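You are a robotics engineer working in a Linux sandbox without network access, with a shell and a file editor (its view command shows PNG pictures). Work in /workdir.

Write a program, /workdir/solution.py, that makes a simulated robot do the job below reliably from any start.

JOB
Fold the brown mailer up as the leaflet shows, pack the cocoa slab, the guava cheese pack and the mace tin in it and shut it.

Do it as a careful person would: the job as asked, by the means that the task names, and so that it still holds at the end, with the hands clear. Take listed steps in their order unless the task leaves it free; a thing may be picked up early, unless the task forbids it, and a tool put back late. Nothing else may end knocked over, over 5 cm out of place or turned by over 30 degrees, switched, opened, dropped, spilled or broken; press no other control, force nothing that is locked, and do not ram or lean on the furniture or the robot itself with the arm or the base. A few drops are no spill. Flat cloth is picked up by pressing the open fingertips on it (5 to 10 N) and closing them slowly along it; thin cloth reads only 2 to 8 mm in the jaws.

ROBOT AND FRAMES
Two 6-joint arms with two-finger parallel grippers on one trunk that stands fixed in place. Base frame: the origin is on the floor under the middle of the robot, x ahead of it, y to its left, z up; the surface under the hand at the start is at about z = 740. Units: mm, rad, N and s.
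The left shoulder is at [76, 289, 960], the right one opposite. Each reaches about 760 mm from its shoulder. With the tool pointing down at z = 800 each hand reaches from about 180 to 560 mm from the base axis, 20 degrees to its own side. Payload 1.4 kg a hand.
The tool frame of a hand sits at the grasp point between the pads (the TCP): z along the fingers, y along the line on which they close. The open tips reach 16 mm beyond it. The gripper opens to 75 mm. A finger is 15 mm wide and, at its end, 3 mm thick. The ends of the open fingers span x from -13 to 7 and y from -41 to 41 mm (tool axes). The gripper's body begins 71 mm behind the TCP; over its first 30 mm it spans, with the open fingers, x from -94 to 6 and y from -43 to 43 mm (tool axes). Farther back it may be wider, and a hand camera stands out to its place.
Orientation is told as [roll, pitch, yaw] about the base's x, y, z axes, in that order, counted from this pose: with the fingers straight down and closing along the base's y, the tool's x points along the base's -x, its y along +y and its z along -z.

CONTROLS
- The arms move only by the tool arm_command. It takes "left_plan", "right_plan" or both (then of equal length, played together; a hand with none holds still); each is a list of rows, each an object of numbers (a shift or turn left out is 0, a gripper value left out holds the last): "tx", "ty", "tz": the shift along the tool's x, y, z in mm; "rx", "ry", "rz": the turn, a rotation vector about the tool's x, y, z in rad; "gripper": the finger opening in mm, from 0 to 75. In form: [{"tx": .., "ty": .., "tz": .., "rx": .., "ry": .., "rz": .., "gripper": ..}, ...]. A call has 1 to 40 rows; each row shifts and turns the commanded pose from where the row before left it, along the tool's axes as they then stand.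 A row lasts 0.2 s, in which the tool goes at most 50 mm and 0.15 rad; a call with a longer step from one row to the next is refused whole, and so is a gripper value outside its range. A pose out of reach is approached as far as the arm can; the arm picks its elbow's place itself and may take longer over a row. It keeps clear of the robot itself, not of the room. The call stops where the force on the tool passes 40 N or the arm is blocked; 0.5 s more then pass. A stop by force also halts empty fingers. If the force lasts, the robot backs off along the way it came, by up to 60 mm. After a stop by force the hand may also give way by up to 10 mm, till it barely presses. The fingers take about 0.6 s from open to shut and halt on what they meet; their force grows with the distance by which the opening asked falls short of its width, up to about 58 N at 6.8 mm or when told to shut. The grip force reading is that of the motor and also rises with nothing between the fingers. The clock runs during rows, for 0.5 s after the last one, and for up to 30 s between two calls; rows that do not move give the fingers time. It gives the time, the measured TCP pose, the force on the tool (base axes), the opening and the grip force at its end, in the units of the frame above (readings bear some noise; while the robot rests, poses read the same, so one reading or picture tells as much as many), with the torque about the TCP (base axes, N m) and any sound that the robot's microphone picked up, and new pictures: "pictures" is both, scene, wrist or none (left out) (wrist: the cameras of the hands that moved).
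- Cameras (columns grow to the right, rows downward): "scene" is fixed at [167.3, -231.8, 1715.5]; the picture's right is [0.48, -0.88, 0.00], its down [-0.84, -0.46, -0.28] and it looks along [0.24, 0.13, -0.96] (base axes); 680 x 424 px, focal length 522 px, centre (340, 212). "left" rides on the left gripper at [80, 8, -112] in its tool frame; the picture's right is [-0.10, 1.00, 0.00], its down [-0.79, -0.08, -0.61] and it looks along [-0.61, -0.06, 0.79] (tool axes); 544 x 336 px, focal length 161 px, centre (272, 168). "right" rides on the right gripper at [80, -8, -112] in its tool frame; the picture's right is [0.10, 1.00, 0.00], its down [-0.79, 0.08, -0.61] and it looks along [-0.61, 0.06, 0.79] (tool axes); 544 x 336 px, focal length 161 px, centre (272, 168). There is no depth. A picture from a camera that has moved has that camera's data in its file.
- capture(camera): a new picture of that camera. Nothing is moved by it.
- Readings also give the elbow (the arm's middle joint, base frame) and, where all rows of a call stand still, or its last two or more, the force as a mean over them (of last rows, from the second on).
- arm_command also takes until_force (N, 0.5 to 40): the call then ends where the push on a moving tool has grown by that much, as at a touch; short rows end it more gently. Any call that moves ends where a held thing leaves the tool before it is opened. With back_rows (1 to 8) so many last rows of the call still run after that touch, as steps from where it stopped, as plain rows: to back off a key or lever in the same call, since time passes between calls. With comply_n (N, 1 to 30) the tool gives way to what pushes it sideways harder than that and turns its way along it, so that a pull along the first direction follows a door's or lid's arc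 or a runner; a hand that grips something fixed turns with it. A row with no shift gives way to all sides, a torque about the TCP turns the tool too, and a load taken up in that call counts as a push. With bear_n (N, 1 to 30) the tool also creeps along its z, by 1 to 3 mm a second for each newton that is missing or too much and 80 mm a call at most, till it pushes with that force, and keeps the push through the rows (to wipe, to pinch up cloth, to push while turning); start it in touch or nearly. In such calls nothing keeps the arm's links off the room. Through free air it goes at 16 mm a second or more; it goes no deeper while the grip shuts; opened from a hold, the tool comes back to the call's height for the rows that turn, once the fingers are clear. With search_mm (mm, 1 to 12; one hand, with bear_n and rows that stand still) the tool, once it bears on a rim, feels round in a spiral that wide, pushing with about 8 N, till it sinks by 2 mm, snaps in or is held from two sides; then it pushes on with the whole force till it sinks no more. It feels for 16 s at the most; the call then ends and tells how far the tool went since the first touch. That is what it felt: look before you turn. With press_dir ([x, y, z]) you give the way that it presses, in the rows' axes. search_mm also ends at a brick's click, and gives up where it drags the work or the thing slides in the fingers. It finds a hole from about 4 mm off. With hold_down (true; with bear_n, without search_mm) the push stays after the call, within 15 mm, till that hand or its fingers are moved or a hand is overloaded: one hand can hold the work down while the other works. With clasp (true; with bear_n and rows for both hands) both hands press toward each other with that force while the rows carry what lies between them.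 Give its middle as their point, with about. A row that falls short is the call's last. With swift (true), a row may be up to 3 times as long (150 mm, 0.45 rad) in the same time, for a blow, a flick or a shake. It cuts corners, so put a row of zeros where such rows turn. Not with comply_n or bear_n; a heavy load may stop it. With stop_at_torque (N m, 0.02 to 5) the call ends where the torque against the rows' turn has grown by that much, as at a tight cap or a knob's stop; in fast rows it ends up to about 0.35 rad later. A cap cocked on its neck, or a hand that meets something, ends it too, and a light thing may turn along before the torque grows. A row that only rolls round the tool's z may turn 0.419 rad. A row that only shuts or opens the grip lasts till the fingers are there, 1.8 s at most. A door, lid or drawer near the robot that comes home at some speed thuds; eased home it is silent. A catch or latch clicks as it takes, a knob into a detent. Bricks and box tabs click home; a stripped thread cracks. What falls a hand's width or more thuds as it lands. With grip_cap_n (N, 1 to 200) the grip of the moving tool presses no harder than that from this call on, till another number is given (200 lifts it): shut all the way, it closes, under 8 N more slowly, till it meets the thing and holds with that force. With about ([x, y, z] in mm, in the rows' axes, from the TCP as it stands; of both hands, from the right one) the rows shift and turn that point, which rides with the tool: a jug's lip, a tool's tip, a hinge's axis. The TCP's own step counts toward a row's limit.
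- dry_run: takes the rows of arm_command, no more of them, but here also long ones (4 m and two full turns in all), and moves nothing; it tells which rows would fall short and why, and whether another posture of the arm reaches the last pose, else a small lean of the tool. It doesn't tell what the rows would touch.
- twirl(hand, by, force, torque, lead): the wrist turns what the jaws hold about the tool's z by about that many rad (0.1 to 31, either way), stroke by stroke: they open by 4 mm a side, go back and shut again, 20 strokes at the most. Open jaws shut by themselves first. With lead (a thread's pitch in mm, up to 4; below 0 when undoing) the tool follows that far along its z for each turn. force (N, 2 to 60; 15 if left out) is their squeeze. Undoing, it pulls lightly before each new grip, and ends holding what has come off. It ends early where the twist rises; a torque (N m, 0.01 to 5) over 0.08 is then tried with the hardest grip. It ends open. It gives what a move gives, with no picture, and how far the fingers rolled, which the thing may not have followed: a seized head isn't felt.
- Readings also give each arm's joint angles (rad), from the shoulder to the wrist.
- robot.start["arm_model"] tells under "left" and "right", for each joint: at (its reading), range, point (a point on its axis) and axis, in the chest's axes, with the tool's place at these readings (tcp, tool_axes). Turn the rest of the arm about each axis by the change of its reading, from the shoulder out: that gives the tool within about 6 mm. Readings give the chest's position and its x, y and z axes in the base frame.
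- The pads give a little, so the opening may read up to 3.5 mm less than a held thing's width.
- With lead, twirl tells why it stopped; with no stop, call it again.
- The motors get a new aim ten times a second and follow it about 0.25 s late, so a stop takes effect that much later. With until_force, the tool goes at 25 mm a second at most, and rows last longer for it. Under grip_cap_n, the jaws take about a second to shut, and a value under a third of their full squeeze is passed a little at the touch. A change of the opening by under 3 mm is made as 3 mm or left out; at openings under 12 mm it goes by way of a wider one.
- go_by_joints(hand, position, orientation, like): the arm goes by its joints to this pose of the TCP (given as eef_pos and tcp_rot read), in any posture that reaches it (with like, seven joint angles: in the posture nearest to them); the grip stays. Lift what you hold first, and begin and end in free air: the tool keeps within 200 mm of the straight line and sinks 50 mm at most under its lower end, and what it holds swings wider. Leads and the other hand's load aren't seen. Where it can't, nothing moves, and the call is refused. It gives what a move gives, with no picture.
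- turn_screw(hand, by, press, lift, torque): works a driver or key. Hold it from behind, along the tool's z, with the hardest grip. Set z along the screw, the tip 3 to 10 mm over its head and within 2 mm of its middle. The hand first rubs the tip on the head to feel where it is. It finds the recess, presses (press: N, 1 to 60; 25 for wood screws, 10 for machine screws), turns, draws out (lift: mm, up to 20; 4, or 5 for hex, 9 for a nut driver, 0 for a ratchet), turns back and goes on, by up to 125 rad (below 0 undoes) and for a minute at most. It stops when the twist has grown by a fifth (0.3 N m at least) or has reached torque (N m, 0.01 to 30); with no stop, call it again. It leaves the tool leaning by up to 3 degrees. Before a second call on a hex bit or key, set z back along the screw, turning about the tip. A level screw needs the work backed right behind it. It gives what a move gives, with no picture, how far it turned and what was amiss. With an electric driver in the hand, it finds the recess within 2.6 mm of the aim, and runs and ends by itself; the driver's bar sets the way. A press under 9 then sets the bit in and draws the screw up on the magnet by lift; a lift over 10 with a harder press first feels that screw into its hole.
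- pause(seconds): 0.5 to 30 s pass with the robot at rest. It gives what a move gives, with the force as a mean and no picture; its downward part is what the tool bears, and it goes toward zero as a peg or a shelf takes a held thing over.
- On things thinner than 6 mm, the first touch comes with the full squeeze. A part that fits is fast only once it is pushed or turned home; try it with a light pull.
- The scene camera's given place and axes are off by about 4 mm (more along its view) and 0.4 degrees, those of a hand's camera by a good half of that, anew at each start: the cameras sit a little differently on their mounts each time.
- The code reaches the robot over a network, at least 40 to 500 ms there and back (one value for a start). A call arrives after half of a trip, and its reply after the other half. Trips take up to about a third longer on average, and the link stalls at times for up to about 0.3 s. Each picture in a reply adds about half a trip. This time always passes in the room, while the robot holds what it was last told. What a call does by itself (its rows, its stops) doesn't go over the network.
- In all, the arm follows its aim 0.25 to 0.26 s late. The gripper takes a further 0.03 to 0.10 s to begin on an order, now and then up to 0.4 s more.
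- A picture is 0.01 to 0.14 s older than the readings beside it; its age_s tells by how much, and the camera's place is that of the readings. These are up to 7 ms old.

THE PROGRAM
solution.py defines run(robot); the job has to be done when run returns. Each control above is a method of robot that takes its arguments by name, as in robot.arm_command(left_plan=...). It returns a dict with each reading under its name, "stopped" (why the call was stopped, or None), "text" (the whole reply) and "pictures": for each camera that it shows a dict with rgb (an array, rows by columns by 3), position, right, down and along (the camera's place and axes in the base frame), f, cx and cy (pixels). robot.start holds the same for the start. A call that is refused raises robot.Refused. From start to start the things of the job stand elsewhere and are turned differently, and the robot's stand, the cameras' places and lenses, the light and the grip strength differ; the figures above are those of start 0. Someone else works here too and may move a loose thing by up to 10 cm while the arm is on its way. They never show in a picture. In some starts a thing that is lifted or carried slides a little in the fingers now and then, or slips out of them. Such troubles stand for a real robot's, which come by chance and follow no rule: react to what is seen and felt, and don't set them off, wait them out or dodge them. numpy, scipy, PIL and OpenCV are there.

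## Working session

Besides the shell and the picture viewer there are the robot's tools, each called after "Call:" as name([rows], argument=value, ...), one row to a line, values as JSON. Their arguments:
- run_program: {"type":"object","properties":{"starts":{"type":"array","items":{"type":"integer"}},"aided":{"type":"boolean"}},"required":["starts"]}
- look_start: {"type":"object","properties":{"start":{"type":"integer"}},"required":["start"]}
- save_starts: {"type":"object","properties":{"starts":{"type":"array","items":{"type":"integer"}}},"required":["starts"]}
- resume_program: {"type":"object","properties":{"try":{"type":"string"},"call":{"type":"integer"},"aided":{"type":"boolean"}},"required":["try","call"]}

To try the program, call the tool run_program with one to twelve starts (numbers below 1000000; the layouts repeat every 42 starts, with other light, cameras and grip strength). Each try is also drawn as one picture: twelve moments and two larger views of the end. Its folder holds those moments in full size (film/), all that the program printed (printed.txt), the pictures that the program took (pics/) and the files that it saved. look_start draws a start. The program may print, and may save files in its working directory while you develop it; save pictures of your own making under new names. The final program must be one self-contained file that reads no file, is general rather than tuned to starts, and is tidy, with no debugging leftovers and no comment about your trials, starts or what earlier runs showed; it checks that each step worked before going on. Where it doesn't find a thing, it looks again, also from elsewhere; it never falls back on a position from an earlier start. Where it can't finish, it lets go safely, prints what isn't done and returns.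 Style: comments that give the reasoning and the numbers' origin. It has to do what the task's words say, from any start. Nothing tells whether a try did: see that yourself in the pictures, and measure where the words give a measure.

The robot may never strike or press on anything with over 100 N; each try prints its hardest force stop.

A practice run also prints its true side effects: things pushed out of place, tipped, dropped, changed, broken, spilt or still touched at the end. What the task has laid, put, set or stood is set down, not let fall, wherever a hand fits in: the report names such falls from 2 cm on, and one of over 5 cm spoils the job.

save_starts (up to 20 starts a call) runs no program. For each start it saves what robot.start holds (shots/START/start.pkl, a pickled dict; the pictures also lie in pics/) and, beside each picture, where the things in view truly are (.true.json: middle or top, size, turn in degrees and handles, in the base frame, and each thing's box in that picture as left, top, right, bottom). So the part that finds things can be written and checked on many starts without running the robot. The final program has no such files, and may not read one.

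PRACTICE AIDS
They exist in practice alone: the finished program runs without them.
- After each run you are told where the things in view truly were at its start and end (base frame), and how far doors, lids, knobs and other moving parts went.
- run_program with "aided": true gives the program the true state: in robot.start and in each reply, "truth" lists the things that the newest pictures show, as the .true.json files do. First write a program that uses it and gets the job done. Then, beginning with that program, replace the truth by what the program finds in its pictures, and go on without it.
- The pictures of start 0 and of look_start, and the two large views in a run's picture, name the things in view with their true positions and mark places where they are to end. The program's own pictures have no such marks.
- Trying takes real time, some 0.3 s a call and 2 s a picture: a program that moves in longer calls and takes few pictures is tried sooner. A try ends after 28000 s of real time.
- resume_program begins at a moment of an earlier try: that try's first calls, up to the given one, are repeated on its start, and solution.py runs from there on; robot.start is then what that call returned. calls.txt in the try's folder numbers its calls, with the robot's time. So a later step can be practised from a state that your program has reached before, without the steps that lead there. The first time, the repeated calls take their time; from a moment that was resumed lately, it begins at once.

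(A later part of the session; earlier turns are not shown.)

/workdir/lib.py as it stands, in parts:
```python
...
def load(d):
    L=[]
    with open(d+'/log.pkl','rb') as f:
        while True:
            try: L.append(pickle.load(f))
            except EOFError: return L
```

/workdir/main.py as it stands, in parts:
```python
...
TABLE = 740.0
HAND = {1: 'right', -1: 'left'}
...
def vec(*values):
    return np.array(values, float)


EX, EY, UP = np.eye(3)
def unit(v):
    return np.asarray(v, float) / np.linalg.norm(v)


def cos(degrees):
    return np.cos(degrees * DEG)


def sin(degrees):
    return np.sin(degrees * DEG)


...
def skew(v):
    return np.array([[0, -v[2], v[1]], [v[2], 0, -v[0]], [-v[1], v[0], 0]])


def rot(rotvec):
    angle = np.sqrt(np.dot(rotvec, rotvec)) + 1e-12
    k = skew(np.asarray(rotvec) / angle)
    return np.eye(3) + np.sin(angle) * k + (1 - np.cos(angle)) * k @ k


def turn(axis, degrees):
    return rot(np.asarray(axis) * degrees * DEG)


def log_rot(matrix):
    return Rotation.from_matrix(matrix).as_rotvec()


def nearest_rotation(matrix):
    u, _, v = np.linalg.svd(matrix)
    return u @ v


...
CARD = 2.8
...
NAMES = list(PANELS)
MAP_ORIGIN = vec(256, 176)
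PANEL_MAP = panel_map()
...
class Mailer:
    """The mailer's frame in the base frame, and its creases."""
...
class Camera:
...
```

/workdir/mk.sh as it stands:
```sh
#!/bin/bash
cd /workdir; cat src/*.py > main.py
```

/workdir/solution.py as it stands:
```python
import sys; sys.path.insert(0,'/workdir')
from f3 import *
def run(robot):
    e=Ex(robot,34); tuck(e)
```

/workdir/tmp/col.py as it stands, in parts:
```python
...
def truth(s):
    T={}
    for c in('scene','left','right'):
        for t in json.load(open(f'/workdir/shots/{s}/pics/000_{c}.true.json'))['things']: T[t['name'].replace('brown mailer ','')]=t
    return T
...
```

View /workdir/tmp/m.png

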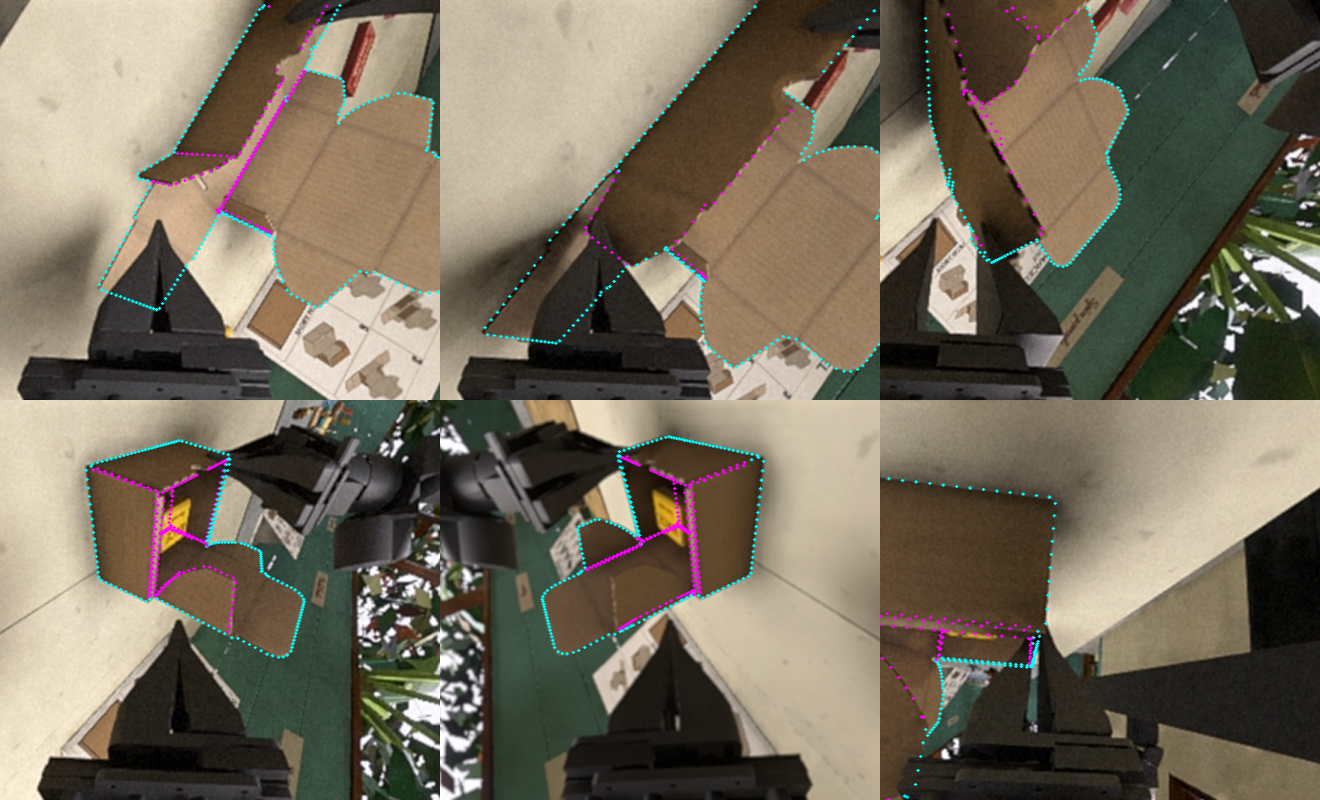

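```bash
cd /workdir; for r in 064 066; do cat runs/${r}_start34/solution.py; cut -c1-170 runs/${r}_start34/printed.txt; done; cut -c1-200 runs/057_start34/printed.txt; cat runs/057_start34/solution.py; cat runs/009_start34/solution.py
```

```text
import sys; sys.path.insert(0,'/workdir')
from f2 import *
def run(robot):
    e=Ex(robot,34); h='right'; c='R'; G=lambda x,**k: e.go(right=x,**k)
    def S(t):
        a=true_angles(e.b.ever); print(t,[a[k+c] for k in('outer','top','inner','fear','bear')],a['front'],a['back'],gap(e,h),e.b.r[h+'_gripper_force'],e.tip(h),e.force(h),[l for l in e.b.r['text'].split('\n') if not l.startswith(('left','right','chest','time','picture'))],e.b.r['stopped'] or '')
    G([swing(0,34,22,gc=22)]*2,v=40,pictures='wrist',grip_cap_n=200); S('start')
    G([swing(0,34,g,(0,0,0),0) for g in(18,13,9,9,9,9,9,9)],v=60,pictures='wrist',grip_cap_n=10); S('10')
    for F in(4,8,12,16):
        G([swing(0,30,9,(0,0,-F),0)]*3,pictures='wrist'); S(F)
    G([swing(0,25,9,gc=0)]*2+[swing(0,25,g,gc=22) for g in(15,20,22,22)],v=60,pictures='wrist'); S('open')
start [89.8, 69.6, 108.8, 89.5, 89.5] 90.1 83.1 21.6 0.0 [88.3  7.7 34.9] [-0.4 -1.   0.7] [] 
10 [90.2, 68.7, 111.3, 89.7, 89.7] 90.2 83.1 9.1 9.5 [86.5  8.8 36.3] [-0.4 -0.7 -0. ] [] 
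4 [90.0, 72.0, 108.1, 89.5, 89.5] 90.2 83.1 9.1 10.1 [86.4  8.  34.4] [-1.   0.8 -6.1] [] 
8 [89.9, 72.3, 107.8, 89.5, 89.5] 90.2 83.1 9.1 10.0 [85.6  6.7 33.5] [ -1.2   1.3 -10.3] [] 
12 [89.7, 80.1, 100.2, 89.5, 89.4] 90.2 84.6 9.3 10.3 [84.3  5.3 31.2] [ -0.8   0.5 -13. ] ['heard: click'] 
16 [89.7, 80.2, 100.2, 89.5, 89.5] 90.2 88.3 9.3 11.5 [84.7  4.1 29. ] [ -1.    0.2 -16.1] [] 
open [89.7, 79.6, 99.6, 89.5, 89.5] 90.3 88.4 22.2 0.2 [88.   9.7 29.1] [-0.6 -0.6 -0.7] [] 
import sys; sys.path.insert(0,'/workdir')
from f2 import *
def run(robot):
    e=Ex(robot,34); e.arm['left'].trim+=A(6.1,-.6,0); roll2(e,-1,True)
    w=mirror(swing(0,20,22,gc=22),-1); e.go(left=[w.but(d=(0,0,70)),w.but(d=(-90,0,80))],v=150,pictures='both'); e.st('free')
t20 [90.4, 70.3, 11.0, 90.0, 92.9, 1.1] 89.4 88.6 [379.0, -11.0, 741.0] -91.0 44.5 0.4 [-78.4   2.5  56.4] [-0.1  0.9 -3.5] [] 
t0 [89.0, 98.0, 11.7, 89.4, 92.8, 1.1] 89.4 88.6 [379.0, -11.0, 741.0] -91.0 44.5 0.5 [-78.6   3.5  54. ] [-1.4 -0.5 -1.4] [] 
down [88.8, 98.2, 47.1, 89.4, 90.5, 1.1] 89.4 88.7 [379.0, -11.0, 741.0] -91.0 44.5 1.0 [-76.5   7.2  17.8] [-1.3 -0.3 -1.7] [] 
squeezed [89.9, 71.4, 108.7, 89.5, 89.5, 1.1] 88.9 88.7 [379.0, -7.0, 743.0] -91.0 9.0 20.8 [-78.8   9.   18.5] [-1.1 -1.3  1.1] [] 
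8 [89.9, 72.0, 108.1, 89.5, 89.5, 1.1] 88.9 88.7 [378.0, -6.0, 743.0] -92.0 9.1 11.7 [-78.    6.4  17. ] [-1.6 -3.1 -3.5] [] 
13 [89.9, 73.5, 106.7, 89.5, 89.5, 1.1] 88.9 88.7 [378.0, -6.0, 743.0] -92.0 9.1 11.8 [-77.9   3.7  14.7] [-1.5 -2.9 -8.1] [] 
BODY left [-85.5   5.   20. ] 175.0
BODY left [-85.5   5.   20. ] 169.0
BODY left [-85.5   5.   20. ] 169.0
BODY left [-85.5   5.   20. ] 169.0
17 [89.8, 75.4, 104.8, 89.5, 89.5, 1.1] 88.9 88.7 [378.0, -6.0, 743.0] -92.0 9.1 11.8 [-77.9   2.6  13.8] [ -1.4  -2.8 -11.9] [] 
BODY left [-85.5   5.   17. ] 178.0
open [89.7, 77.2, 102.0, 89.5, 89.5, 1.1] 87.9 88.9 [371.0, -3.0, 741.0] -89.0 30.1 0.1 [-84.7   6.4  18.7] [-0.3 -0.6  0.2] [] 
squeezed [89.9, 78.4, 102.0, 89.5, 89.5, 1.1] 88.2 88.9 [367.0, -4.0, 742.0] -91.0 8.8 32.9 [-81.6   6.   17. ] [-0.3  0.3 -0.6] [] 
8 [89.7, 78.4, 101.9, 89.5, 89.5, 1.1] 88.2 88.9 [366.0, -3.0, 742.0] -91.0 8.8 33.4 [-81.    3.   15.5] [-1.1 -1.9 -4.9] [] 
13 [89.7, 78.4, 101.9, 89.5, 89.5, 1.1] 88.2 88.9 [366.0, -3.0, 742.0] -91.0 8.8 33.2 [-81.2   0.7  13.5] [-0.9 -1.7 -9.5] [] 
BODY left [-85.5   5.   20. ] 175.0
BODY left [-85.5   5.   20. ] 169.0
BODY left [-85.5   5.   20. ] 169.0
BODY left [-85.5   5.   20. ] 169.0
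17 [89.7, 78.5, 101.9, 89.5, 89.5, 1.1] 88.2 88.9 [366.0, -3.0, 742.0] -91.0 8.8 32.4 [-81.   -0.1  12.7] [ -0.7  -1.5 -13.4] [] 
BODY left [-85.5   5.   17. ] 178.0
open [89.7, 79.3, 100.0, 89.5, 89.5, 1.1] 88.3 88.9 [363.0, 0.0, 741.0] -90.0 29.8 0.0 [-83.7   7.5  20.5] [-0.   0.3 -1.2] [] 
squeezed [89.7, 80.2, 100.2, 89.5, 89.5, 1.1] 88.8 89.0 [362.0, -6.0, 742.0] -92.0 8.6 38.0 [-79.3   7.5  18.6] [-0.6  0.3 -0.9] ['heard: click'] 
8 [89.7, 80.2, 100.2, 89.5, 89.5, 1.1] 88.8 89.0 [361.0, -6.0, 742.0] -92.0 8.6 38.2 [-78.4   5.3  17.1] [-1.3 -2.1 -4.8] [] 
13 [89.7, 80.2, 100.2, 89.5, 89.5, 1.1] 88.9 89.1 [361.0, -6.0, 742.0] -92.0 8.6 38.3 [-78.1   3.6  15.6] [-1.  -1.7 -9.6] [] 
BODY left [-85.5   5.   20. ] 175.0
BODY left [-85.5   5.   20. ] 169.0
BODY left [-85.5   5.   20. ] 169.0
BODY left [-85.5   5.   20. ] 169.0
17 [89.7, 80.2, 100.1, 89.5, 89.5, 1.1] 88.9 89.1 [361.0, -6.0, 742.0] -92.0 8.6 38.4 [-78.1   1.8  14.5] [ -0.8  -1.3 -13.8] [] 
BODY left [-85.5   5.   17. ] 178.0
open [89.6, 90.0, 89.4, 89.4, 89.4, 1.1] 89.1 89.2 [361.0, -4.0, 741.0] -91.0 29.8 0.1 [-83.7   7.1  20.8] [ 0.   0.8 -1.6] [] 
open [89.6, 90.0, 89.4, 89.4, 89.4, 1.1] 89.1 89.2 [361.0, -4.0, 741.0] -91.0 23.7 0.0 [-83.8   5.4  20.4] [-0.4 -0.3  0.2] [] 
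free bearR=90 outerR=90 topR=79 innerR=100 wingR=1 fearL=89 bearL=89 outerL=90 topL=90 innerL=89 wingL=1 | [361, -4, 741] -91 
shifted front=89 fearR=-29 fearL=-29 | [334, -16, 742] -109  l[-45.9 -50.   43.3]F[ 0.5 -0.3 -0.7]
    align [0.4 1.3 2.4] [ 0.5 -0.2 -0.1] 110
tilted front=90 fearR=-29 fearL=-29 bearL=1 outerL=6 topL=3 innerL=3 | [338, -9, 769] -109 13 l[-59.  -50.8  59.4]F[ 0.1 -0.3  0.7]
under front=90 fearR=-29 fearL=-29 bearL=2 outerL=7 topL=3 innerL=3 | [338, -9, 769] -109 13 r[ 30.3 224.9   6.2]F[-0.3  0.2 -0.4]
let down front=92 back=1 lid=0 fearL=-29 bearL=1 outerL=1 topL=1 innerL=1 | [339, -10, 748] -108 7
back 50 front=92 back=44 lid=10 fearR=-29 fearL=-29 bearL=1 outerL=1 topL=1 | [341, -10, 741] -106  r[ 43.2 165.4 117.9]F[-1.3 -0.1  2.2]
back 92 front=92 back=78 lid=7 flap=-7 fearR=-29 fearL=-29 bearL=1 outerL=0 topL=1 | [339, -10, 741] -108  r[ 49.8  77.5 157.7]F[-1.1 -7.5  1.6]
rest front=91 back=49 lid=2 flap=-1 fearR=-29 fearL=-29 bearL=1 wingL=1 | [333, -5, 744] -109 3
back 95 back=89 lid=6 fearL=-29 bearL=1 topL=1 innerL=1 wingL=1 | [328, -3, 741] -111  r[ 45.9  37.5 153.4]F[-1.5 -1.1 -0.8]
back 135 back=137 lid=2 bearR=-2 fearL=-29 bearL=-3 topL=1 innerL=1 wingL=1 | [328, -3, 741] -111  r[49.5 -4.1 44.9]F[-3.3 -1.3 -7.2]
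BODY right [45.   8.  38.3] 175.0
BODY right [45.   8.  38.3] 165.0
BODY right [45.   3.6 32.5] 158.0
BODY right [45.   3.6 32.5] 150.0
RESYNC  right None [('right hand out of reach, approached as far as the arm can', "row 3 (row 3: the arm would meet the robot's body; short by 6.0 mm and 0.017 rad)")]
back 150 back=141 lid=2 fearR=-29 bearR=-7 fearL=-29 bearL=-7 topL=1 innerL=1 | [328, -3, 741] -111  r[49.2 -8.7 41.6]F[0. 0. 0.]
RESYNC  right None [('right hand out of reach, approached as far as the arm can', "row 1 (row 1: the arm would meet the robot's body; short by 13.0 mm and 0.035 rad)")]
back done back=84 fearL=-29 bearL=-1 topL=1 innerL=1 wingL=1 | [327, -3, 741] -111 
import sys; sys.path.insert(0,'/workdir')
from f2 import *
def run(robot):
    e=Ex(robot,34); park(e,1); shift(e,328,-20,-110); back_fold2(e); back_fold3(e)
import sys; sys.path.insert(0,'/workdir')
from lib import *
def run(robot):
    b=Bot(robot); K={h:Kin(robot.start['arm_model'][h]) for h in('left','right')}
    rng=np.random.default_rng(1)
    b.move(left=(A(250,330,950),R0),right=(A(250,-330,950),R0),v=200); b.cap('scene')
    for k in range(26):
        T={}
        for h,s in(('left',1),('right',-1)):
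            while True:
                p=A(rng.uniform(270,420),25+s*rng.uniform(95,200),rng.uniform(790,900))
                R=Rx(-s*rng.uniform(0,45)*D)@Ry(rng.uniform(-30,10)*D)@Rz(s*rng.uniform(-110,20)*D)@R0
                q,e=K[h].ik(p,R)
                if e<.1 and q[2]>.35 and (q>K[h].rng[:,0]+.1).all() and (q<K[h].rng[:,1]-.1).all() and s*((p+R@A(-94,0,-70))[1]-25)>45 and s*((p+R@A(95,0,-110))[1]-25)>45 and (p+R@A(-94,0,-50))[2]>790: break
            T[h]=(p,R,0 if k%2 else 75)
        b.move(**T,v=200,w=.7,pictures='wrist')
```

```bash
cd /workdir; cut -c1-200 runs/052_start34/printed.txt | head -20; cut -c1-210 runs/065_start34/printed.txt | grep -v "^ear" | head -30; python3 - <<'E'
from lib import *
L=load('runs/066_start34'); print([k for k in L[3]]); print([r.get('heard') for r in L if r.get('heard')])
st=pickle.load(open('shots/3/start.pkl','rb')); print([k for k in st]); print(st['arm_model']['left']['range'], st['chest position'])
import glob
for d in sorted(glob.glob('runs/0[56]*')):
    for r in load(d):
        for k in r:
            if ' hand' in k: print(d[5:8],k,r[k])
        if r.get('stopped'): print(d[5:8],r['stopped'])
E
```

```text
    align [ 1.  -0.3  1.8] [-0.6 -0.1 -0.1] 102
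rock [65.8, 52.8]  | [363, 11, 742] -87 
  rest  | [366, 11, 742] -87 
    align [-0.4  0.2  1.5] [-0.7 -0.1 -0.3] 103
rock [64.2, 61.3, 61.1, 61.1] front=34 | [364, 11, 741] -87 
  rest front=14 | [366, 11, 742] -87 
45 front=35 | [366, 11, 741] -87  r[ 26.1 -99.2  32.9]F[0.7 3.8 3.5]
100 front=101 | [366, 11, 741] -87  r[ 25.2 -38.7  55.1]F[-0.4  4.3 -1.3]
135 front=135 fearR=-1 fearL=-1 | [366, 11, 741] -87  r[ 25.4 -11.   40. ]F[-0.3  4.2 -4.3] l[-31.9  25.4  -5.3]F[ -0.3   1.2 -26.4]
top front=146 fearR=-22 fearL=-22 | [366, 11, 741] -87  r[25.8 -5.4 30.6]F[ -1.7   8.8 -15.7] l[-31.9  25.5  -5.4]F[ -0.4   1.2 -26.3]
held front=153 fearR=-53 fearL=-53 | [366, 11, 741] -87 
front done front=92 fearR=-29 fearL=-29 | [366, 11, 741] -87 
    align [0.4 3.8 4.1] [ 0.2  0.3 -0.9] 165
pinched front=90 fearR=-29 fearL=-29 | [367, 10, 742] -87  l[-44.8 -51.8  42.7]F[ 0.4  0.1 -0.6]
2.9
    align [-1.7  0.2  2. ] [ 0.5 -0.3 -0.2] 113
tilted front=65 fearR=-28 fearL=-23 | [369, 7, 745] -87 1 l[-41.6 -68.6  42.3]F[ 0.6  1.1 -1.5]
under front=65 fearR=-28 fearL=-23 | [369, 7, 745] -87 1 r[100.9 184.2  26.3]F[-0.3  0.6 -0.1]
let down front=89 fearL=-23 | [368, 7, 742] -88 
back 50 front=89 fearL=-23 | [368, 7, 742] -88  r[ 77.2 138.4  94.2]F[-0.2 -0.3  0.3]
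gripped front=90 back=88 lid=1 fearR=90 bearR=90 outerR=90 topR=80 innerR=100 wingR=1 fearL=-29 innerL=1 | [382, 3, 741] -91  r[85.4  5.9 29.8]F[-0.4 -0.6 -7.6]
    align [2.8 5.1 3.5] [ 0.2  0.2 -1. ] 95
BODY left [-103.1  -84.8   13. ] 176.0
BODY left [-103.1  -84.8   13. ] 175.0
BODY left [-103.1  -84.8   13. ] 175.0
rest front=90 back=88 fearR=90 outerR=90 topR=80 innerR=100 wingR=1 fearL=83 topL=1 innerL=1 | [378, 0, 741] -89 
    align [ 6.2 -2.9  1.9] [ 0.4  0.4 -0.9] 81
HIT left fearL/body [-49.   28.3  13. ]
rest back=89 fearR=90 bearR=90 outerR=90 topR=80 innerR=100 wingR=1 bearL=93 topL=1 innerL=1 | [380, 1, 741] -90 
    align [-2.9 -2.8  0.9] [-0.7 -1.   0.4] 92
tilted front=89 back=89 lid=1 fearR=90 outerR=90 topR=80 innerR=100 wingR=1 topL=1 innerL=1 | [380, 0, 750] -90 6
down front=89 back=89 lid=1 fearR=90 outerR=90 topR=80 innerR=100 wingR=1 outerL=10 topL=6 innerL=5 | [379, 0, 743] -91 1
lift 60 [57.3, 7.0, 6.0, 86.4, 92.9, 1.1] 89.4 88.6 [379.0, 0.0, 742.0] -91.0 25.8 0.1 [-132.3    7.5   89.8] [ 0.3 -0.9  0.2] [] 
lift 94 [90.4, 7.7, 6.1, 86.4, 92.9, 1.1] 89.4 88.6 [379.0, 0.0, 742.0] -91.0 44.5 0.1 [-74.8   3.6 102.2] [ 1.9  0.7 -1.1] [] 
turn145 [90.4, 43.1, 12.8, 90.1, 92.9, 1.1] 89.4 88.6 [379.0, -1.0, 741.0] -91.0 44.6 1.0 [-52.4   1.4  87.1] [ 2.5  1.2 -3.3] [] 
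t20 [90.4, 77.7, 11.8, 90.0, 92.9, 1.1] 89.4 88.6 [379.0, -1.0, 741.0] -91.0 44.5 0.1 [-82.7   1.1  52.7] [-0.  0. -2.] [] 
t0 [88.6, 98.2, 14.1, 90.0, 92.9, 1.1] 89.4 88.6 [379.0, -1.0, 741.0] -91.0 44.5 0.3 [-83.9   1.2  51.8] [-0.9 -0.6 -1. ] [] 
RESYNC  left None [('left hand out of reach, approached as far as the arm can', 'row 2 (row 2: the arm would meet the other arm; short by 5.0 mm and 0.0 rad)')]
down [88.7, 98.4, 16.7, 90.0, 92.9, 1.1] 89.4 88.6 [379.0, -1.0, 741.0] -91.0 44.6 0.7 [-83.9   2.2  49.7] [0. 0. 0.] [] 
RESYNC  left None [('left hand out of reach, approached as far as the arm can', 'row 1 (row 1: the arm would meet the other arm; short by 11.0 mm and 0.0 rad)')]
squeezed [90.4, 97.1, 62.9, 90.0, 92.9, 1.1] 89.4 88.6 [379.0, -3.0, 741.0] -91.0 14.7 25.5 [-76.1   2.6  49.4] [0. 0. 0.] [] 
RESYNC  left None [('left hand out of reach, approached as far as the arm can', 'row 1 (row 1: the arm would meet the other arm; short by 9.0 mm and 0.0 rad)')]
open [88.1, 89.9, 45.3, 90.0, 89.3, 1.1] 89.4 88.6 [379.0, -3.0, 741.0] -91.0 29.9 0.0 [-81.5   4.2  48.3] [0. 0. 0.] [] 
RESYNC  left None [('left hand out of reach, approached as far as the arm can', 'row 1 (row 1: the arm would meet the other arm; short by 11.0 mm and 0.0 rad)')]
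squeezed [90.4, 97.4, 62.5, 90.0, 90.2, 1.1] 89.4 88.6 [379.0, -4.0, 741.0] -91.0 15.0 33.2 [-75.    4.1  47.8] [0. 0. 0.] [] 
RESYNC  left None [('left hand out of reach, approached as far as the arm can', 'row 1 (row 1: the arm would meet the other arm; short by 10.0 mm and 0.0 rad)')]
open [88.1, 90.6, 46.8, 90.0, 89.4, 1.1] 89.4 88.6 [379.0, -4.0, 741.0] -91.0 30.1 0.1 [-81.7   3.   47.2] [0. 0. 0.] [] 
RESYNC  left None [('left hand out of reach, approached as far as the arm can', 'row 1 (row 1: the arm would meet the other arm; short by 10.0 mm and 0.0 rad)')]
squeezed [90.4, 96.0, 64.3, 90.0, 90.7, 1.1] 89.4 88.6 [379.0, -4.0, 741.0] -91.0 15.7 26.5 [-74.5   3.2  46.5] [0. 0. 0.] [] 
RESYNC  left None [('left hand out of reach, approached as far as the arm can', 'row 1 (row 1: the arm would meet the other arm; short by 11.0 mm and 0.0 rad)')]
['stopped', 'text', 'time_s', 'left_eef_pos', 'left_tcp_rot', 'left_force', 'left_torque', 'left_finger_gap', 'left_gripper_force', 'left_joint angles', 'left_elbow', 'right_eef_pos', 'right_tcp_rot', 'right_force', 'right_torque', 'right_finger_gap', 'right_gripper_force', 'right_joint angles', 'right_elbow', "left joints allow a turn about the tool's z of", 'chest position', 'chest axes', 'truth', 'pictures', 'tag', 'cmd', 'state']
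['click']
['stopped', 'text', 'time_s', 'left_eef_pos', 'left_tcp_rot', 'left_force', 'left_torque', 'left_finger_gap', 'left_gripper_force', 'left_joint angles', 'left_elbow', 'right_eef_pos', 'right_tcp_rot', 'right_force', 'right_torque', 'right_finger_gap', 'right_gripper_force', 'right_joint angles', 'right_elbow', 'chest position', 'chest axes', 'pictures', 'arm_model']
[[-2.58309, 3.01942], [-1.53589, 2.05949], [0.0, 0.0], [0.03491, 3.05433], [-1.53589, 1.53589], [0.03491, 3.10669], [-2.05949, 2.05949]] [0.2, -0.1, 960.2]
054 stopped in row 6 (left hand) the force on the tool passed its limit at 40 N (the readings are from after the stop); the commanded pose is now the measured one
054 stopped in row 6 (left hand): the force on the tool passed its limit at 40 N (the readings are from after the stop); the commanded pose is now the measured one
057 right hand out of reach, approached as far as the arm can row 3 (row 3: the arm would meet the robot's body; short by 6.0 mm and 0.017 rad)
057 right hand out of reach, approached as far as the arm can row 1 (row 1: the arm would meet the robot's body; short by 13.0 mm and 0.035 rad)
058 stopped in row 6 (right hand) the force on the tool passed its limit at 40 N (the readings are from after the stop); the commanded pose is now the measured one
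058 stopped in row 6 (right hand): the force on the tool passed its limit at 40 N (the readings are from after the stop); the commanded pose is now the measured one
065 left hand out of reach, approached as far as the arm can row 2 (row 2: the arm would meet the other arm; short by 5.0 mm and 0.0 rad)
065 left hand out of reach, approached as far as the arm can row 1 (row 1: the arm would meet the other arm; short by 11.0 mm and 0.0 rad)
065 left hand out of reach, approached as far as the arm can row 1 (row 1: the arm would meet the other arm; short by 9.0 mm and 0.0 rad)
065 left hand out of reach, approached as far as the arm can row 1 (row 1: the arm would meet the other arm; short by 11.0 mm and 0.0 rad)
065 left hand out of reach, approached as far as the arm can row 1 (row 1: the arm would meet the other arm; short by 10.0 mm and 0.0 rad)
065 left hand out of reach, approached as far as the arm can row 1 (row 1: the arm would meet the other arm; short by 10.0 mm and 0.0 rad)
065 left hand out of reach, approached as far as the arm can row 1 (row 1: the arm would meet the other arm; short by 11.0 mm and 0.0 rad)
065 left hand out of reach, approached as far as the arm can row 1 (row 1: the arm would meet the other arm; short by 10.0 mm and 0.0 rad)
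068 left hand out of reach, approached as far as the arm can row 8 (row 8: the arm would meet the other arm; short by 12.0 mm and 0.07 rad)
068 left hand out of reach, approached as far as the arm can row 1 (row 1: the arm would meet the other arm; short by 16.0 mm and 0.087 rad)
```

```bash
cd /workdir && cat > src/40_arm.py <<'E'
# ---------------------------------------------------------------- the arms

TIP = vec(0, 0, 16)  # the fingertips, from the TCP


def attitude(fingers, camera_side):
    """Tool axes from the way the fingers point and the side the camera is on."""
    z = unit(fingers)
    x = unit(camera_side - z * (z @ camera_side))
    return np.column_stack([x, np.cross(z, x), z])


@dataclass(frozen=True)
class Pose:
    """The tool's point `tool` is at `point` and pushes with `force`; `gap` is asked of the jaws."""
    point: np.ndarray
    axes: np.ndarray
    gap: float = None
    tool: np.ndarray = field(default_factory=TIP.copy)
    force: np.ndarray = field(default_factory=lambda: np.zeros(3))

    @property
    def tcp(self):
        return self.point - self.axes @ self.tool

    def but(self, **changes):
        return replace(self, **changes)

    def shifted(self, u, v, z):
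        return self.but(point=self.point + (u, v, z))

    def backed(self, distance):
        return self.but(point=self.point - self.axes[:, 2] * distance)

    def pressing(self, down):
        return self.but(force=-UP * down)

    def turned(self, axis, degrees, about):
        spin = turn(axis, degrees)
        return self.but(point=about + spin @ (self.point - about), axes=spin @ self.axes)

    def mirrored(self, side):
        across, jaws = vec(side, 1, 1), vec(1, side, 1)
        return Pose(self.point * across, across[:, None] * self.axes * jaws, self.gap,
                    self.tool * jaws, self.force * across)

    def out_of(self, frame):
        return self.but(point=frame.origin + frame.axes @ self.point, axes=frame.axes @ self.axes,
                        force=frame.axes @ self.force)

    def into(self, frame):
        return self.but(point=(self.point - frame.origin) @ frame.axes, axes=frame.axes.T @ self.axes,
                        force=self.force @ frame.axes)


# A frame laid out like that of a mailer square to the robot, for moves about the table.
BENCH = Mailer(vec(0, 0, TABLE), turn(UP, -90))


class Chain:
    """Kinematics of one arm, from the model that the robot supplies."""
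    JOINTS = [0, 1, 3, 4, 5, 6]  # the model's third joint is a dummy

    def __init__(self, model, chest):
        self.home, self.limits, self.points, self.axes = (
            np.array(model[key])[self.JOINTS] for key in ('at', 'range', 'point', 'axis'))
        self.points = self.points + chest
        self.axes = self.axes / np.linalg.norm(self.axes, axis=1)[:, None]
        self.skews = np.array([skew(a) for a in self.axes])
        self.tcp = np.array(model['tcp']) + chest
        self.tool = nearest_rotation(np.array(model['tool_axes']).T)

    def forward(self, joints):
        """The TCP, the tool's axes, and a point on and the axis of each joint."""
        change = (joints - self.home)[:, None, None]
        spins = np.eye(3) + np.sin(change) * self.skews + (1 - np.cos(change)) * self.skews @ self.skews
        total, shift, points, axes = np.eye(3), np.zeros(3), [], []
        for spin, point, axis in zip(spins, self.points, self.axes):
            points.append(total @ point + shift)
            axes.append(total @ axis)
            total = total @ spin
            shift = points[-1] - total @ point
        return total @ self.tcp + shift, total @ self.tool, np.array(points), np.array(axes)

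    def jacobian(self, joints, tool):
        tcp, tool_axes, points, axes = self.forward(joints)
        return np.cross(axes, tcp + tool_axes @ tool - points).T

    def inverse(self, tcp, tool_axes, joints):
        """The nearest joints within their limits, and by how many mm they miss."""
        for _ in range(50):
            place, turned, points, axes = self.forward(joints)
            miss = np.r_[tcp - place, 200 * log_rot(tool_axes @ turned.T)]
            if np.linalg.norm(miss) < .1:
                break
            slopes = np.vstack([np.cross(axes, place - points).T, 200 * axes.T])
            step = np.linalg.solve(slopes.T @ slopes + 20 * np.eye(6), slopes.T @ miss)
            joints = self.limited(joints + step * min(1, .4 / abs(step).max()))
        return joints, np.linalg.norm(miss)

    def limited(self, joints):
        return np.clip(joints, self.limits[:, 0] + vec(.02, .02, .1, .02, .02, .02), self.limits[:, 1] - .02)


def hand_spheres(gap, side):
    """Spheres (x, y, z, radius) in tool axes that cover fingers, body, wrist and camera."""
    spheres = []
    for up in 2, 10, 20, 32, 44, 56, 68:
        heel, half = np.interp(up, [0, 15, 35, 50, 63], [-6, -22, -42, -60, -95]), np.interp(up, [0, 35, 70], [1.5, 4, 11])
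        spheres += [(x, k * (gap / 2 + half), 16 - up, half) for k in (-1, 1)
                    for x in np.linspace(heel + half, 6 - half, int((6 - heel) / 16) + 2)]
    spheres += [(x, y, z, 14) for x in (-80, -56, -32, -8) for y in (-29, 0, 29) for z in (-70, -88)]
    spheres += [(-44, 0, z, 33) for z in range(-200, -100, 25)]
    spheres += [(x, 8 * side, -118, 8 if x < 70 else 16) for x in range(0, 90, 14)]
    return np.array(spheres)


class Arm:
    """One arm: what it was told, what it reads, and how far its readings are from the truth."""
    # Spread of its errors: 6 joint zeros (rad), shoulder place (mm), camera place (mm) and
    # turn (rad) on the hand, and the sag of two wrist joints (rad per N m).
    SPREAD = vec(.02, .015, .02, .05, .04, .04, 12, 5, 5, 2, 2, 2.5, .005, .005, .005, .003, .003)
    STIFFNESS = vec(80, 80, 80, 12, 12, 12) * 1000  # N mm/rad, from pushes against the table
    GIVE = .55   # mm/N that the fingers bend sideways without the motors knowing
    LONGER = 3   # mm by which the tips touch the table sooner than they look to

    def __init__(self, side, start):
        self.side, self.name = side, HAND[side]
        self.chain = Chain(start['arm_model'][self.name], np.array(start['chest position']))
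        self.errors = np.zeros(len(self.SPREAD))
        self.read(start)
        picture = start['pictures'][self.name]
        self.mount_axes = self.axes.T @ self.picture_axes(picture)
        self.mount_told = (picture['position'] - self.tcp) @ self.axes
        self.frame = BENCH     # where this hand believes the mailer to be
        self.holding = False
        self.tint = None       # the table's colour in this hand's camera
        self.adopt_reading()

    def read(self, reply):
        self.tcp = np.array(reply[self.name + '_eef_pos'])
        self.axes = Rotation.from_euler('xyz', reply[self.name + '_tcp_rot']).as_matrix() * (-1, 1, -1)
        self.joints = np.array(reply[self.name + '_joint angles'])[Chain.JOINTS]
        self.gap = reply[self.name + '_finger_gap']

    def adopt_reading(self):
        """Take the pose that is read as the one commanded, as the robot does after a stop."""
        self.command, self.seed = (self.tcp, self.axes), self.joints
        self.goal = self.actual(TIP)

    def joint_errors(self, joints, errors):
        tcp, tool_axes, points, axes = self.chain.forward(joints)
        levers = (tcp + tool_axes @ vec(-44, 0, -110) - points[3:5]) / 1000  # to the hand's 10 N of weight
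        sag = (.007 + errors[15:17]) * (axes[3:5] * np.cross(levers, -10 * UP)).sum(1)
        return errors[:6] + np.r_[0, 0, 0, sag, 0]

    def corrected(self, tcp, axes, errors):
        read = self.chain.forward(self.joints)
        true = self.chain.forward(self.joints + self.joint_errors(self.joints, errors))
        spin = true[1] @ read[1].T
        return true[0] + spin @ (tcp - read[0]) + errors[6:9], spin @ axes

    def actual(self, tool):
        """Where that point of the tool is, by the corrected readings."""
        tcp, axes = self.corrected(self.tcp, self.axes, self.errors)
        return Pose(tcp + axes @ tool - UP * self.LONGER, axes, None, tool)

    @staticmethod
    def picture_axes(picture):
        return nearest_rotation(np.array([picture['right'], picture['down'], picture['along']]).T)

    def camera(self, picture, errors, on_hand=False):
        """The true camera of a picture, in the base frame or in the tool's."""
        tcp, axes = np.zeros(3), np.eye(3)
        if not on_hand:
            axes = self.picture_axes(picture) @ self.mount_axes.T
            tcp, axes = self.corrected(picture['position'] - axes @ self.mount_told, axes, errors)
        return Camera(tcp + axes @ (vec(80, -8 * self.side, -112) + errors[9:12]),
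                      axes @ self.mount_axes @ rot(errors[12:15]),
                      picture['f'], vec(picture['cx'], picture['cy']) - .5)

    def solve(self, pose, seed=None):
        """Joints that put the tool at a pose, and by how many mm they miss it."""
        axis = pose.axes[:, 2]
        tcp = pose.tcp + self.GIVE * (pose.force - axis * (pose.force @ axis)) + UP * self.LONGER - self.errors[6:9]
        if seed is None:
            reach = tcp - self.chain.points[0]
            seed = vec(-np.arctan2(reach[1], reach[0]) * np.sign(-self.chain.axes[0, 2]), .4, 1.5, 1, 1.57, 0)
        return self.chain.inverse(tcp, pose.axes, seed)

    def command_for(self, pose, joints):
        """The command that gives these true joints: soft joints push by being aimed beyond."""
        aimed = joints - self.joint_errors(joints, self.errors)
        aimed = aimed + pose.force @ self.chain.jacobian(joints, pose.tool) / self.STIFFNESS
        tcp, axes = self.chain.forward(self.chain.limited(aimed))[:2]
        # The robot refuses hand parts nearer than x = 177 below z = 865, where its trunk is.
        for corner in [(x, y, z) for x in (-94, 6) for y in (-43, 43) for z in (-101, -71)] + [(97, -15, -112), (97, 15, -112)]:
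            x, _, z = tcp + axes @ corner
            if x < 179 and z < 878:
                tcp = tcp + (EX * (179 - x) if 179 - x < 878 - z else UP * (878 - z))
        return tcp, axes

    def spheres(self, joints, gap):
        """Centres and radii of spheres over the hand and the forearm."""
        tcp, axes, points, _ = self.chain.forward(joints)
        hand = HAND_SPHERES[self.side][int(round(gap / 5))]
        centres = np.r_[tcp + hand[:, :3] @ axes.T, np.linspace(points[2], points[3], 7), points[4:5]]
        return centres + self.errors[6:9] - UP * self.LONGER, np.r_[hand[:, 3], [38] * 8]


HAND_SPHERES = {side: [hand_spheres(gap, -side) for gap in range(0, 80, 5)] for side in HAND}


def panel_distances():
    """For each panel, the distance from it of each mm of the flat drawing."""
    return np.array([cv2.distanceTransform((PANEL_MAP != k).astype('u1'), cv2.DIST_L2, 3) for k in range(len(NAMES))])


PANEL_DISTANCES = panel_distances()


def card_distance(frames, points):
    local = (points - frames[1][:, None]) @ frames[0]
    cell = np.clip(local[..., :2] + MAP_ORIGIN + .5, 0, 511).astype(int)
    aside = PANEL_DISTANCES[np.arange(len(NAMES))[:, None], cell[..., 1], cell[..., 0]]
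    return np.hypot(aside, local[..., 2]).min(0) - CARD / 2


E
cat > src/50_motion.py <<'E'
# ---------------------------------------------------------------- moving

class Bumped(Exception):
    """The robot stopped a move because the hand met something hard."""


class Mover:
    """Plays poses on the robot.  Poses are given for the right hand in a frame, by default
    the mailer's as that hand last saw it, and are mirrored for the left."""
    ROW = .2  # s

    def __init__(self, robot):
        self.robot = robot
        self.arms = {side: Arm(side, robot.start) for side in HAND}
        self.mailer = None
        self.clicks = 0

    def take(self, reply):
        for arm in self.arms.values():
            arm.read(reply)
        self.clicks += 'click' in str(reply.get('heard', ''))
        return reply

    def wait(self, seconds):
        self.take(self.robot.pause(seconds=seconds))

    def placed(self, side, pose, frame=None):
        return pose.mirrored(side).out_of(frame or self.arms[side].frame)

    def where(self, side, tool=TIP, frame=None):
        """The pose that the hand has reached."""
        arm = self.arms[side]
        return arm.actual(tool * (1, side, 1)).into(frame or arm.frame).mirrored(side)

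    def between(self, arm, start, seed, end, count):
        """Poses and joints along a straight line of the tool point.  Large turns follow the
        joints, so that the wrist never takes the short way into its stop."""
        origin, spin = start.tcp + start.axes @ end.tool, log_rot(start.axes.T @ end.axes)
        by_joints = (seed, arm.solve(end)[0]) if np.linalg.norm(spin) > 1 else None
        for part in np.arange(1, count + 1) / count:
            axes = start.axes @ rot(spin * part)
            if by_joints and part < 1:
                axes = arm.chain.forward(by_joints[0] + (by_joints[1] - by_joints[0]) * part)[1]
            pose = end.but(point=origin + (end.point - origin) * part, axes=axes,
                           force=start.force + (end.force - start.force) * part)
            seed = arm.solve(pose, seed)[0]
            yield pose, seed

    def play(self, plans, speed, **options):
        """plans: {side: poses in the base frame}; the hands go through theirs in step."""
        rows = {side: [] for side in plans}
        for k in range(max(map(len, plans.values()))):
            ends = {self.arms[side]: poses[min(k, len(poses) - 1)] for side, poses in plans.items()}
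            count = max(max(np.linalg.norm(end.point - arm.goal.tcp - arm.goal.axes @ end.tool) / (speed * self.ROW),
                            np.linalg.norm(log_rot(arm.goal.axes.T @ end.axes)) / .12,
                            np.linalg.norm(end.force - arm.goal.force) / 3, 1) for arm, end in ends.items())
            paths = [list(self.between(arm, arm.goal, arm.seed, end, int(np.ceil(count)))) for arm, end in ends.items()]
            for step in zip(*paths):
                commands = [arm.command_for(*part) for arm, part in zip(ends, step)]
                spins = [log_rot(arm.command[1].T @ axes) for arm, (_, axes) in zip(ends, commands)]
                shifts = [tcp - arm.command[0] for arm, (tcp, _) in zip(ends, commands)]
                pieces = int(max(np.linalg.norm(shifts, axis=1).max() / 49, np.linalg.norm(spins, axis=1).max() / .148)) + 1
                for arm, (pose, joints), command, shift, spin in zip(ends, step, commands, shifts, spins):
                    for piece in range(pieces):
                        axes = arm.command[1] @ rot(spin * piece / pieces)
                        row = dict(zip(('tx', 'ty', 'tz', 'rx', 'ry', 'rz'), (np.r_[shift @ axes, spin] / pieces).tolist()))
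                        rows[arm.side].append(row if pose.gap is None else {**row, 'gripper': float(pose.gap)})
                    arm.command, arm.goal, arm.seed = command, pose, joints
        for first in range(0, len(rows[side := next(iter(rows))]), 40):
            reply = self.take(self.robot.arm_command(
                **{HAND[side] + '_plan': rows[side][first:first + 40] for side in rows}, **options))
            if reply['stopped']:
                for arm in self.arms.values():
                    arm.adopt_reading()
                raise Bumped(reply['stopped'])

    def move(self, side, poses, speed=100, frame=None, other=None, **options):
        """Go through the poses in straight lines, the other hand through `other` if given."""
        plans = {side: poses, **({-side: other} if other else {})}
        self.play({s: [self.placed(s, pose, frame) for pose in plan] for s, plan in plans.items()}, speed, **options)

    def settle(self, side):
        """In free air the arm rests close to its command.  If not, the robot has cut a move
        short, and the reading is the better guess of what it now commands."""
        arm = self.arms[side]
        if np.linalg.norm(arm.tcp - arm.command[0]) > 6 or np.linalg.norm(log_rot(arm.axes.T @ arm.command[1])) > .04:
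            goal = arm.goal
            arm.adopt_reading()
            self.play({side: [goal]}, 100)

    def room(self, arm, route, gap):
        """The least clearance along a route from the mailer, the table and the other arm."""
        other = self.arms[-arm.side]
        theirs, their_radii = other.spheres(other.seed, other.gap)
        frames = self.mailer.frames() if self.mailer else None
        start, seed, found = arm.goal, arm.seed, []
        for end in route:
            count = np.linalg.norm(end.tcp - start.tcp) / 16 + np.linalg.norm(log_rot(start.axes.T @ end.axes)) / .13
            for pose, seed in self.between(arm, start, seed, end, int(count) + 1):
                centres, radii = arm.spheres(seed, gap)
                apart = np.linalg.norm(centres[::3, None] - theirs[::3], axis=2) - radii[::3, None] - their_radii[::3]
                found.append(min((centres[:, 2] - radii).min() - TABLE - 12, apart.min() - 35,
                                 (card_distance(frames, centres) - radii).min() if frames else 99,
                                 25 - np.linalg.norm(arm.chain.forward(seed)[0] + arm.errors[6:9] - pose.tcp)))
            start = end
        return np.array(found)

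    def route(self, side, target):
        """The first of some ways, from direct to high and wide, that keeps clear of everything."""
        arm = self.arms[side]
        frame = self.mailer or BENCH
        ends = [arm.goal.but(gap=target.gap, force=np.zeros(3)), target]
        ends = [pose.into(frame).mirrored(side) for pose in ends]
        gap = max(arm.gap, target.gap or 0)
        best = -np.inf, None
        for wide, high, first in [(0, 0, 0)] + [(u, z, f) for u, z in ((0, 110), (200, 0), (0, 170), (230, 130), (270, 200), (0, 320))
                                                for f in ((0, 1, 2) if u and z else (0,))]:
            def via(pose, u, z):
                return pose.but(point=vec(max(pose.point[0], u) if u else pose.point[0], pose.point[1], max(pose.point[2], z)))
            way = [via(ends[0], wide * (first == 1), high * (first == 2)), via(ends[0], wide, high), via(ends[1], wide, high),
                   via(ends[1], wide * (first == 1), high * (first == 2)), ends[1]]
            way = [self.placed(side, pose, frame) for before, pose in zip(ends[:1] + way, way)
                   if pose is ends[1] or np.linalg.norm(pose.point - before.point) > 1 or pose.axes is not before.axes]
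            room = self.room(arm, way, gap)
            # The ends are given, so less room is asked close to them.
            steps = np.arange(len(room))
            wanted = np.minimum(12, np.minimum(room[0] + 2 * steps, room[-1] + 2 * steps[::-1]))
            if (room - wanted).min() > best[0]:
                best = (room - wanted).min(), way
            if best[0] > -1:
                break
        return best[1]

    def travel(self, side, pose, frame=None, speed=220, **options):
        """Go through free air to a pose."""
        self.play({side: self.route(side, self.placed(side, pose, frame))}, speed, **options)
        self.settle(side)


E
./mk.sh; python3 - <<'E'
import main as M, pickle, numpy as np
st=pickle.load(open('shots/34/start.pkl','rb'))
for s in(1,-1):
    a=M.Arm(s,st); print(a.chain.axes.round(2),a.chain.home,a.chain.points.round(),a.mount_told.round(1))
    p=M.Pose(M.vec(150,350,100),M.attitude(-M.UP,-M.EY)).mirrored(s).out_of(M.BENCH); print(p.point,a.solve(p))
E
```

```text
[[ 0.    0.    1.  ]
 [-0.56  0.83  0.  ]
 [-0.56  0.83  0.  ]
 [-0.56  0.83  0.  ]
 [-0.83 -0.56 -0.  ]
 [-0.    0.01 -1.  ]] [0.59917 0.37804 1.49103 1.2699  1.56294 0.59673] [[  60. -300.  919.]
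 [  77. -289.  960.]
 [ 157. -234. 1205.]
 [ 365.  -92. 1191.]
 [ 398.  -69. 1117.]
 [ 365.  -91. 1081.]] [  79.7   -6.7 -111. ]
[ 350. -150.  840.] (array([0.42216032, 0.44641383, 1.76671952, 0.92857734, 1.57087108,
       0.42211011]), np.float64(0.00041112284587655254))
[[ 0.    0.   -1.  ]
 [ 0.16  0.99  0.  ]
 [ 0.16  0.99  0.  ]
 [ 0.16  0.99  0.  ]
 [ 0.99 -0.16  0.  ]
 [-0.   -0.    1.  ]] [0.15778 0.06912 1.66365 1.40482 1.57586 0.15935] [[  60.  300.  919.]
 [  80.  297.  960.]
 [  98.  294. 1223.]
 [ 346.  254. 1243.]
 [ 386.  248. 1169.]
 [ 347.  255. 1134.]] [  77.8    8.7 -110.9]
[350. 150. 840.] (array([0.42221906, 0.44622932, 1.76704708, 0.92835702, 1.57075868,
       0.42219955]), np.float64(0.00041130489965509427))
```

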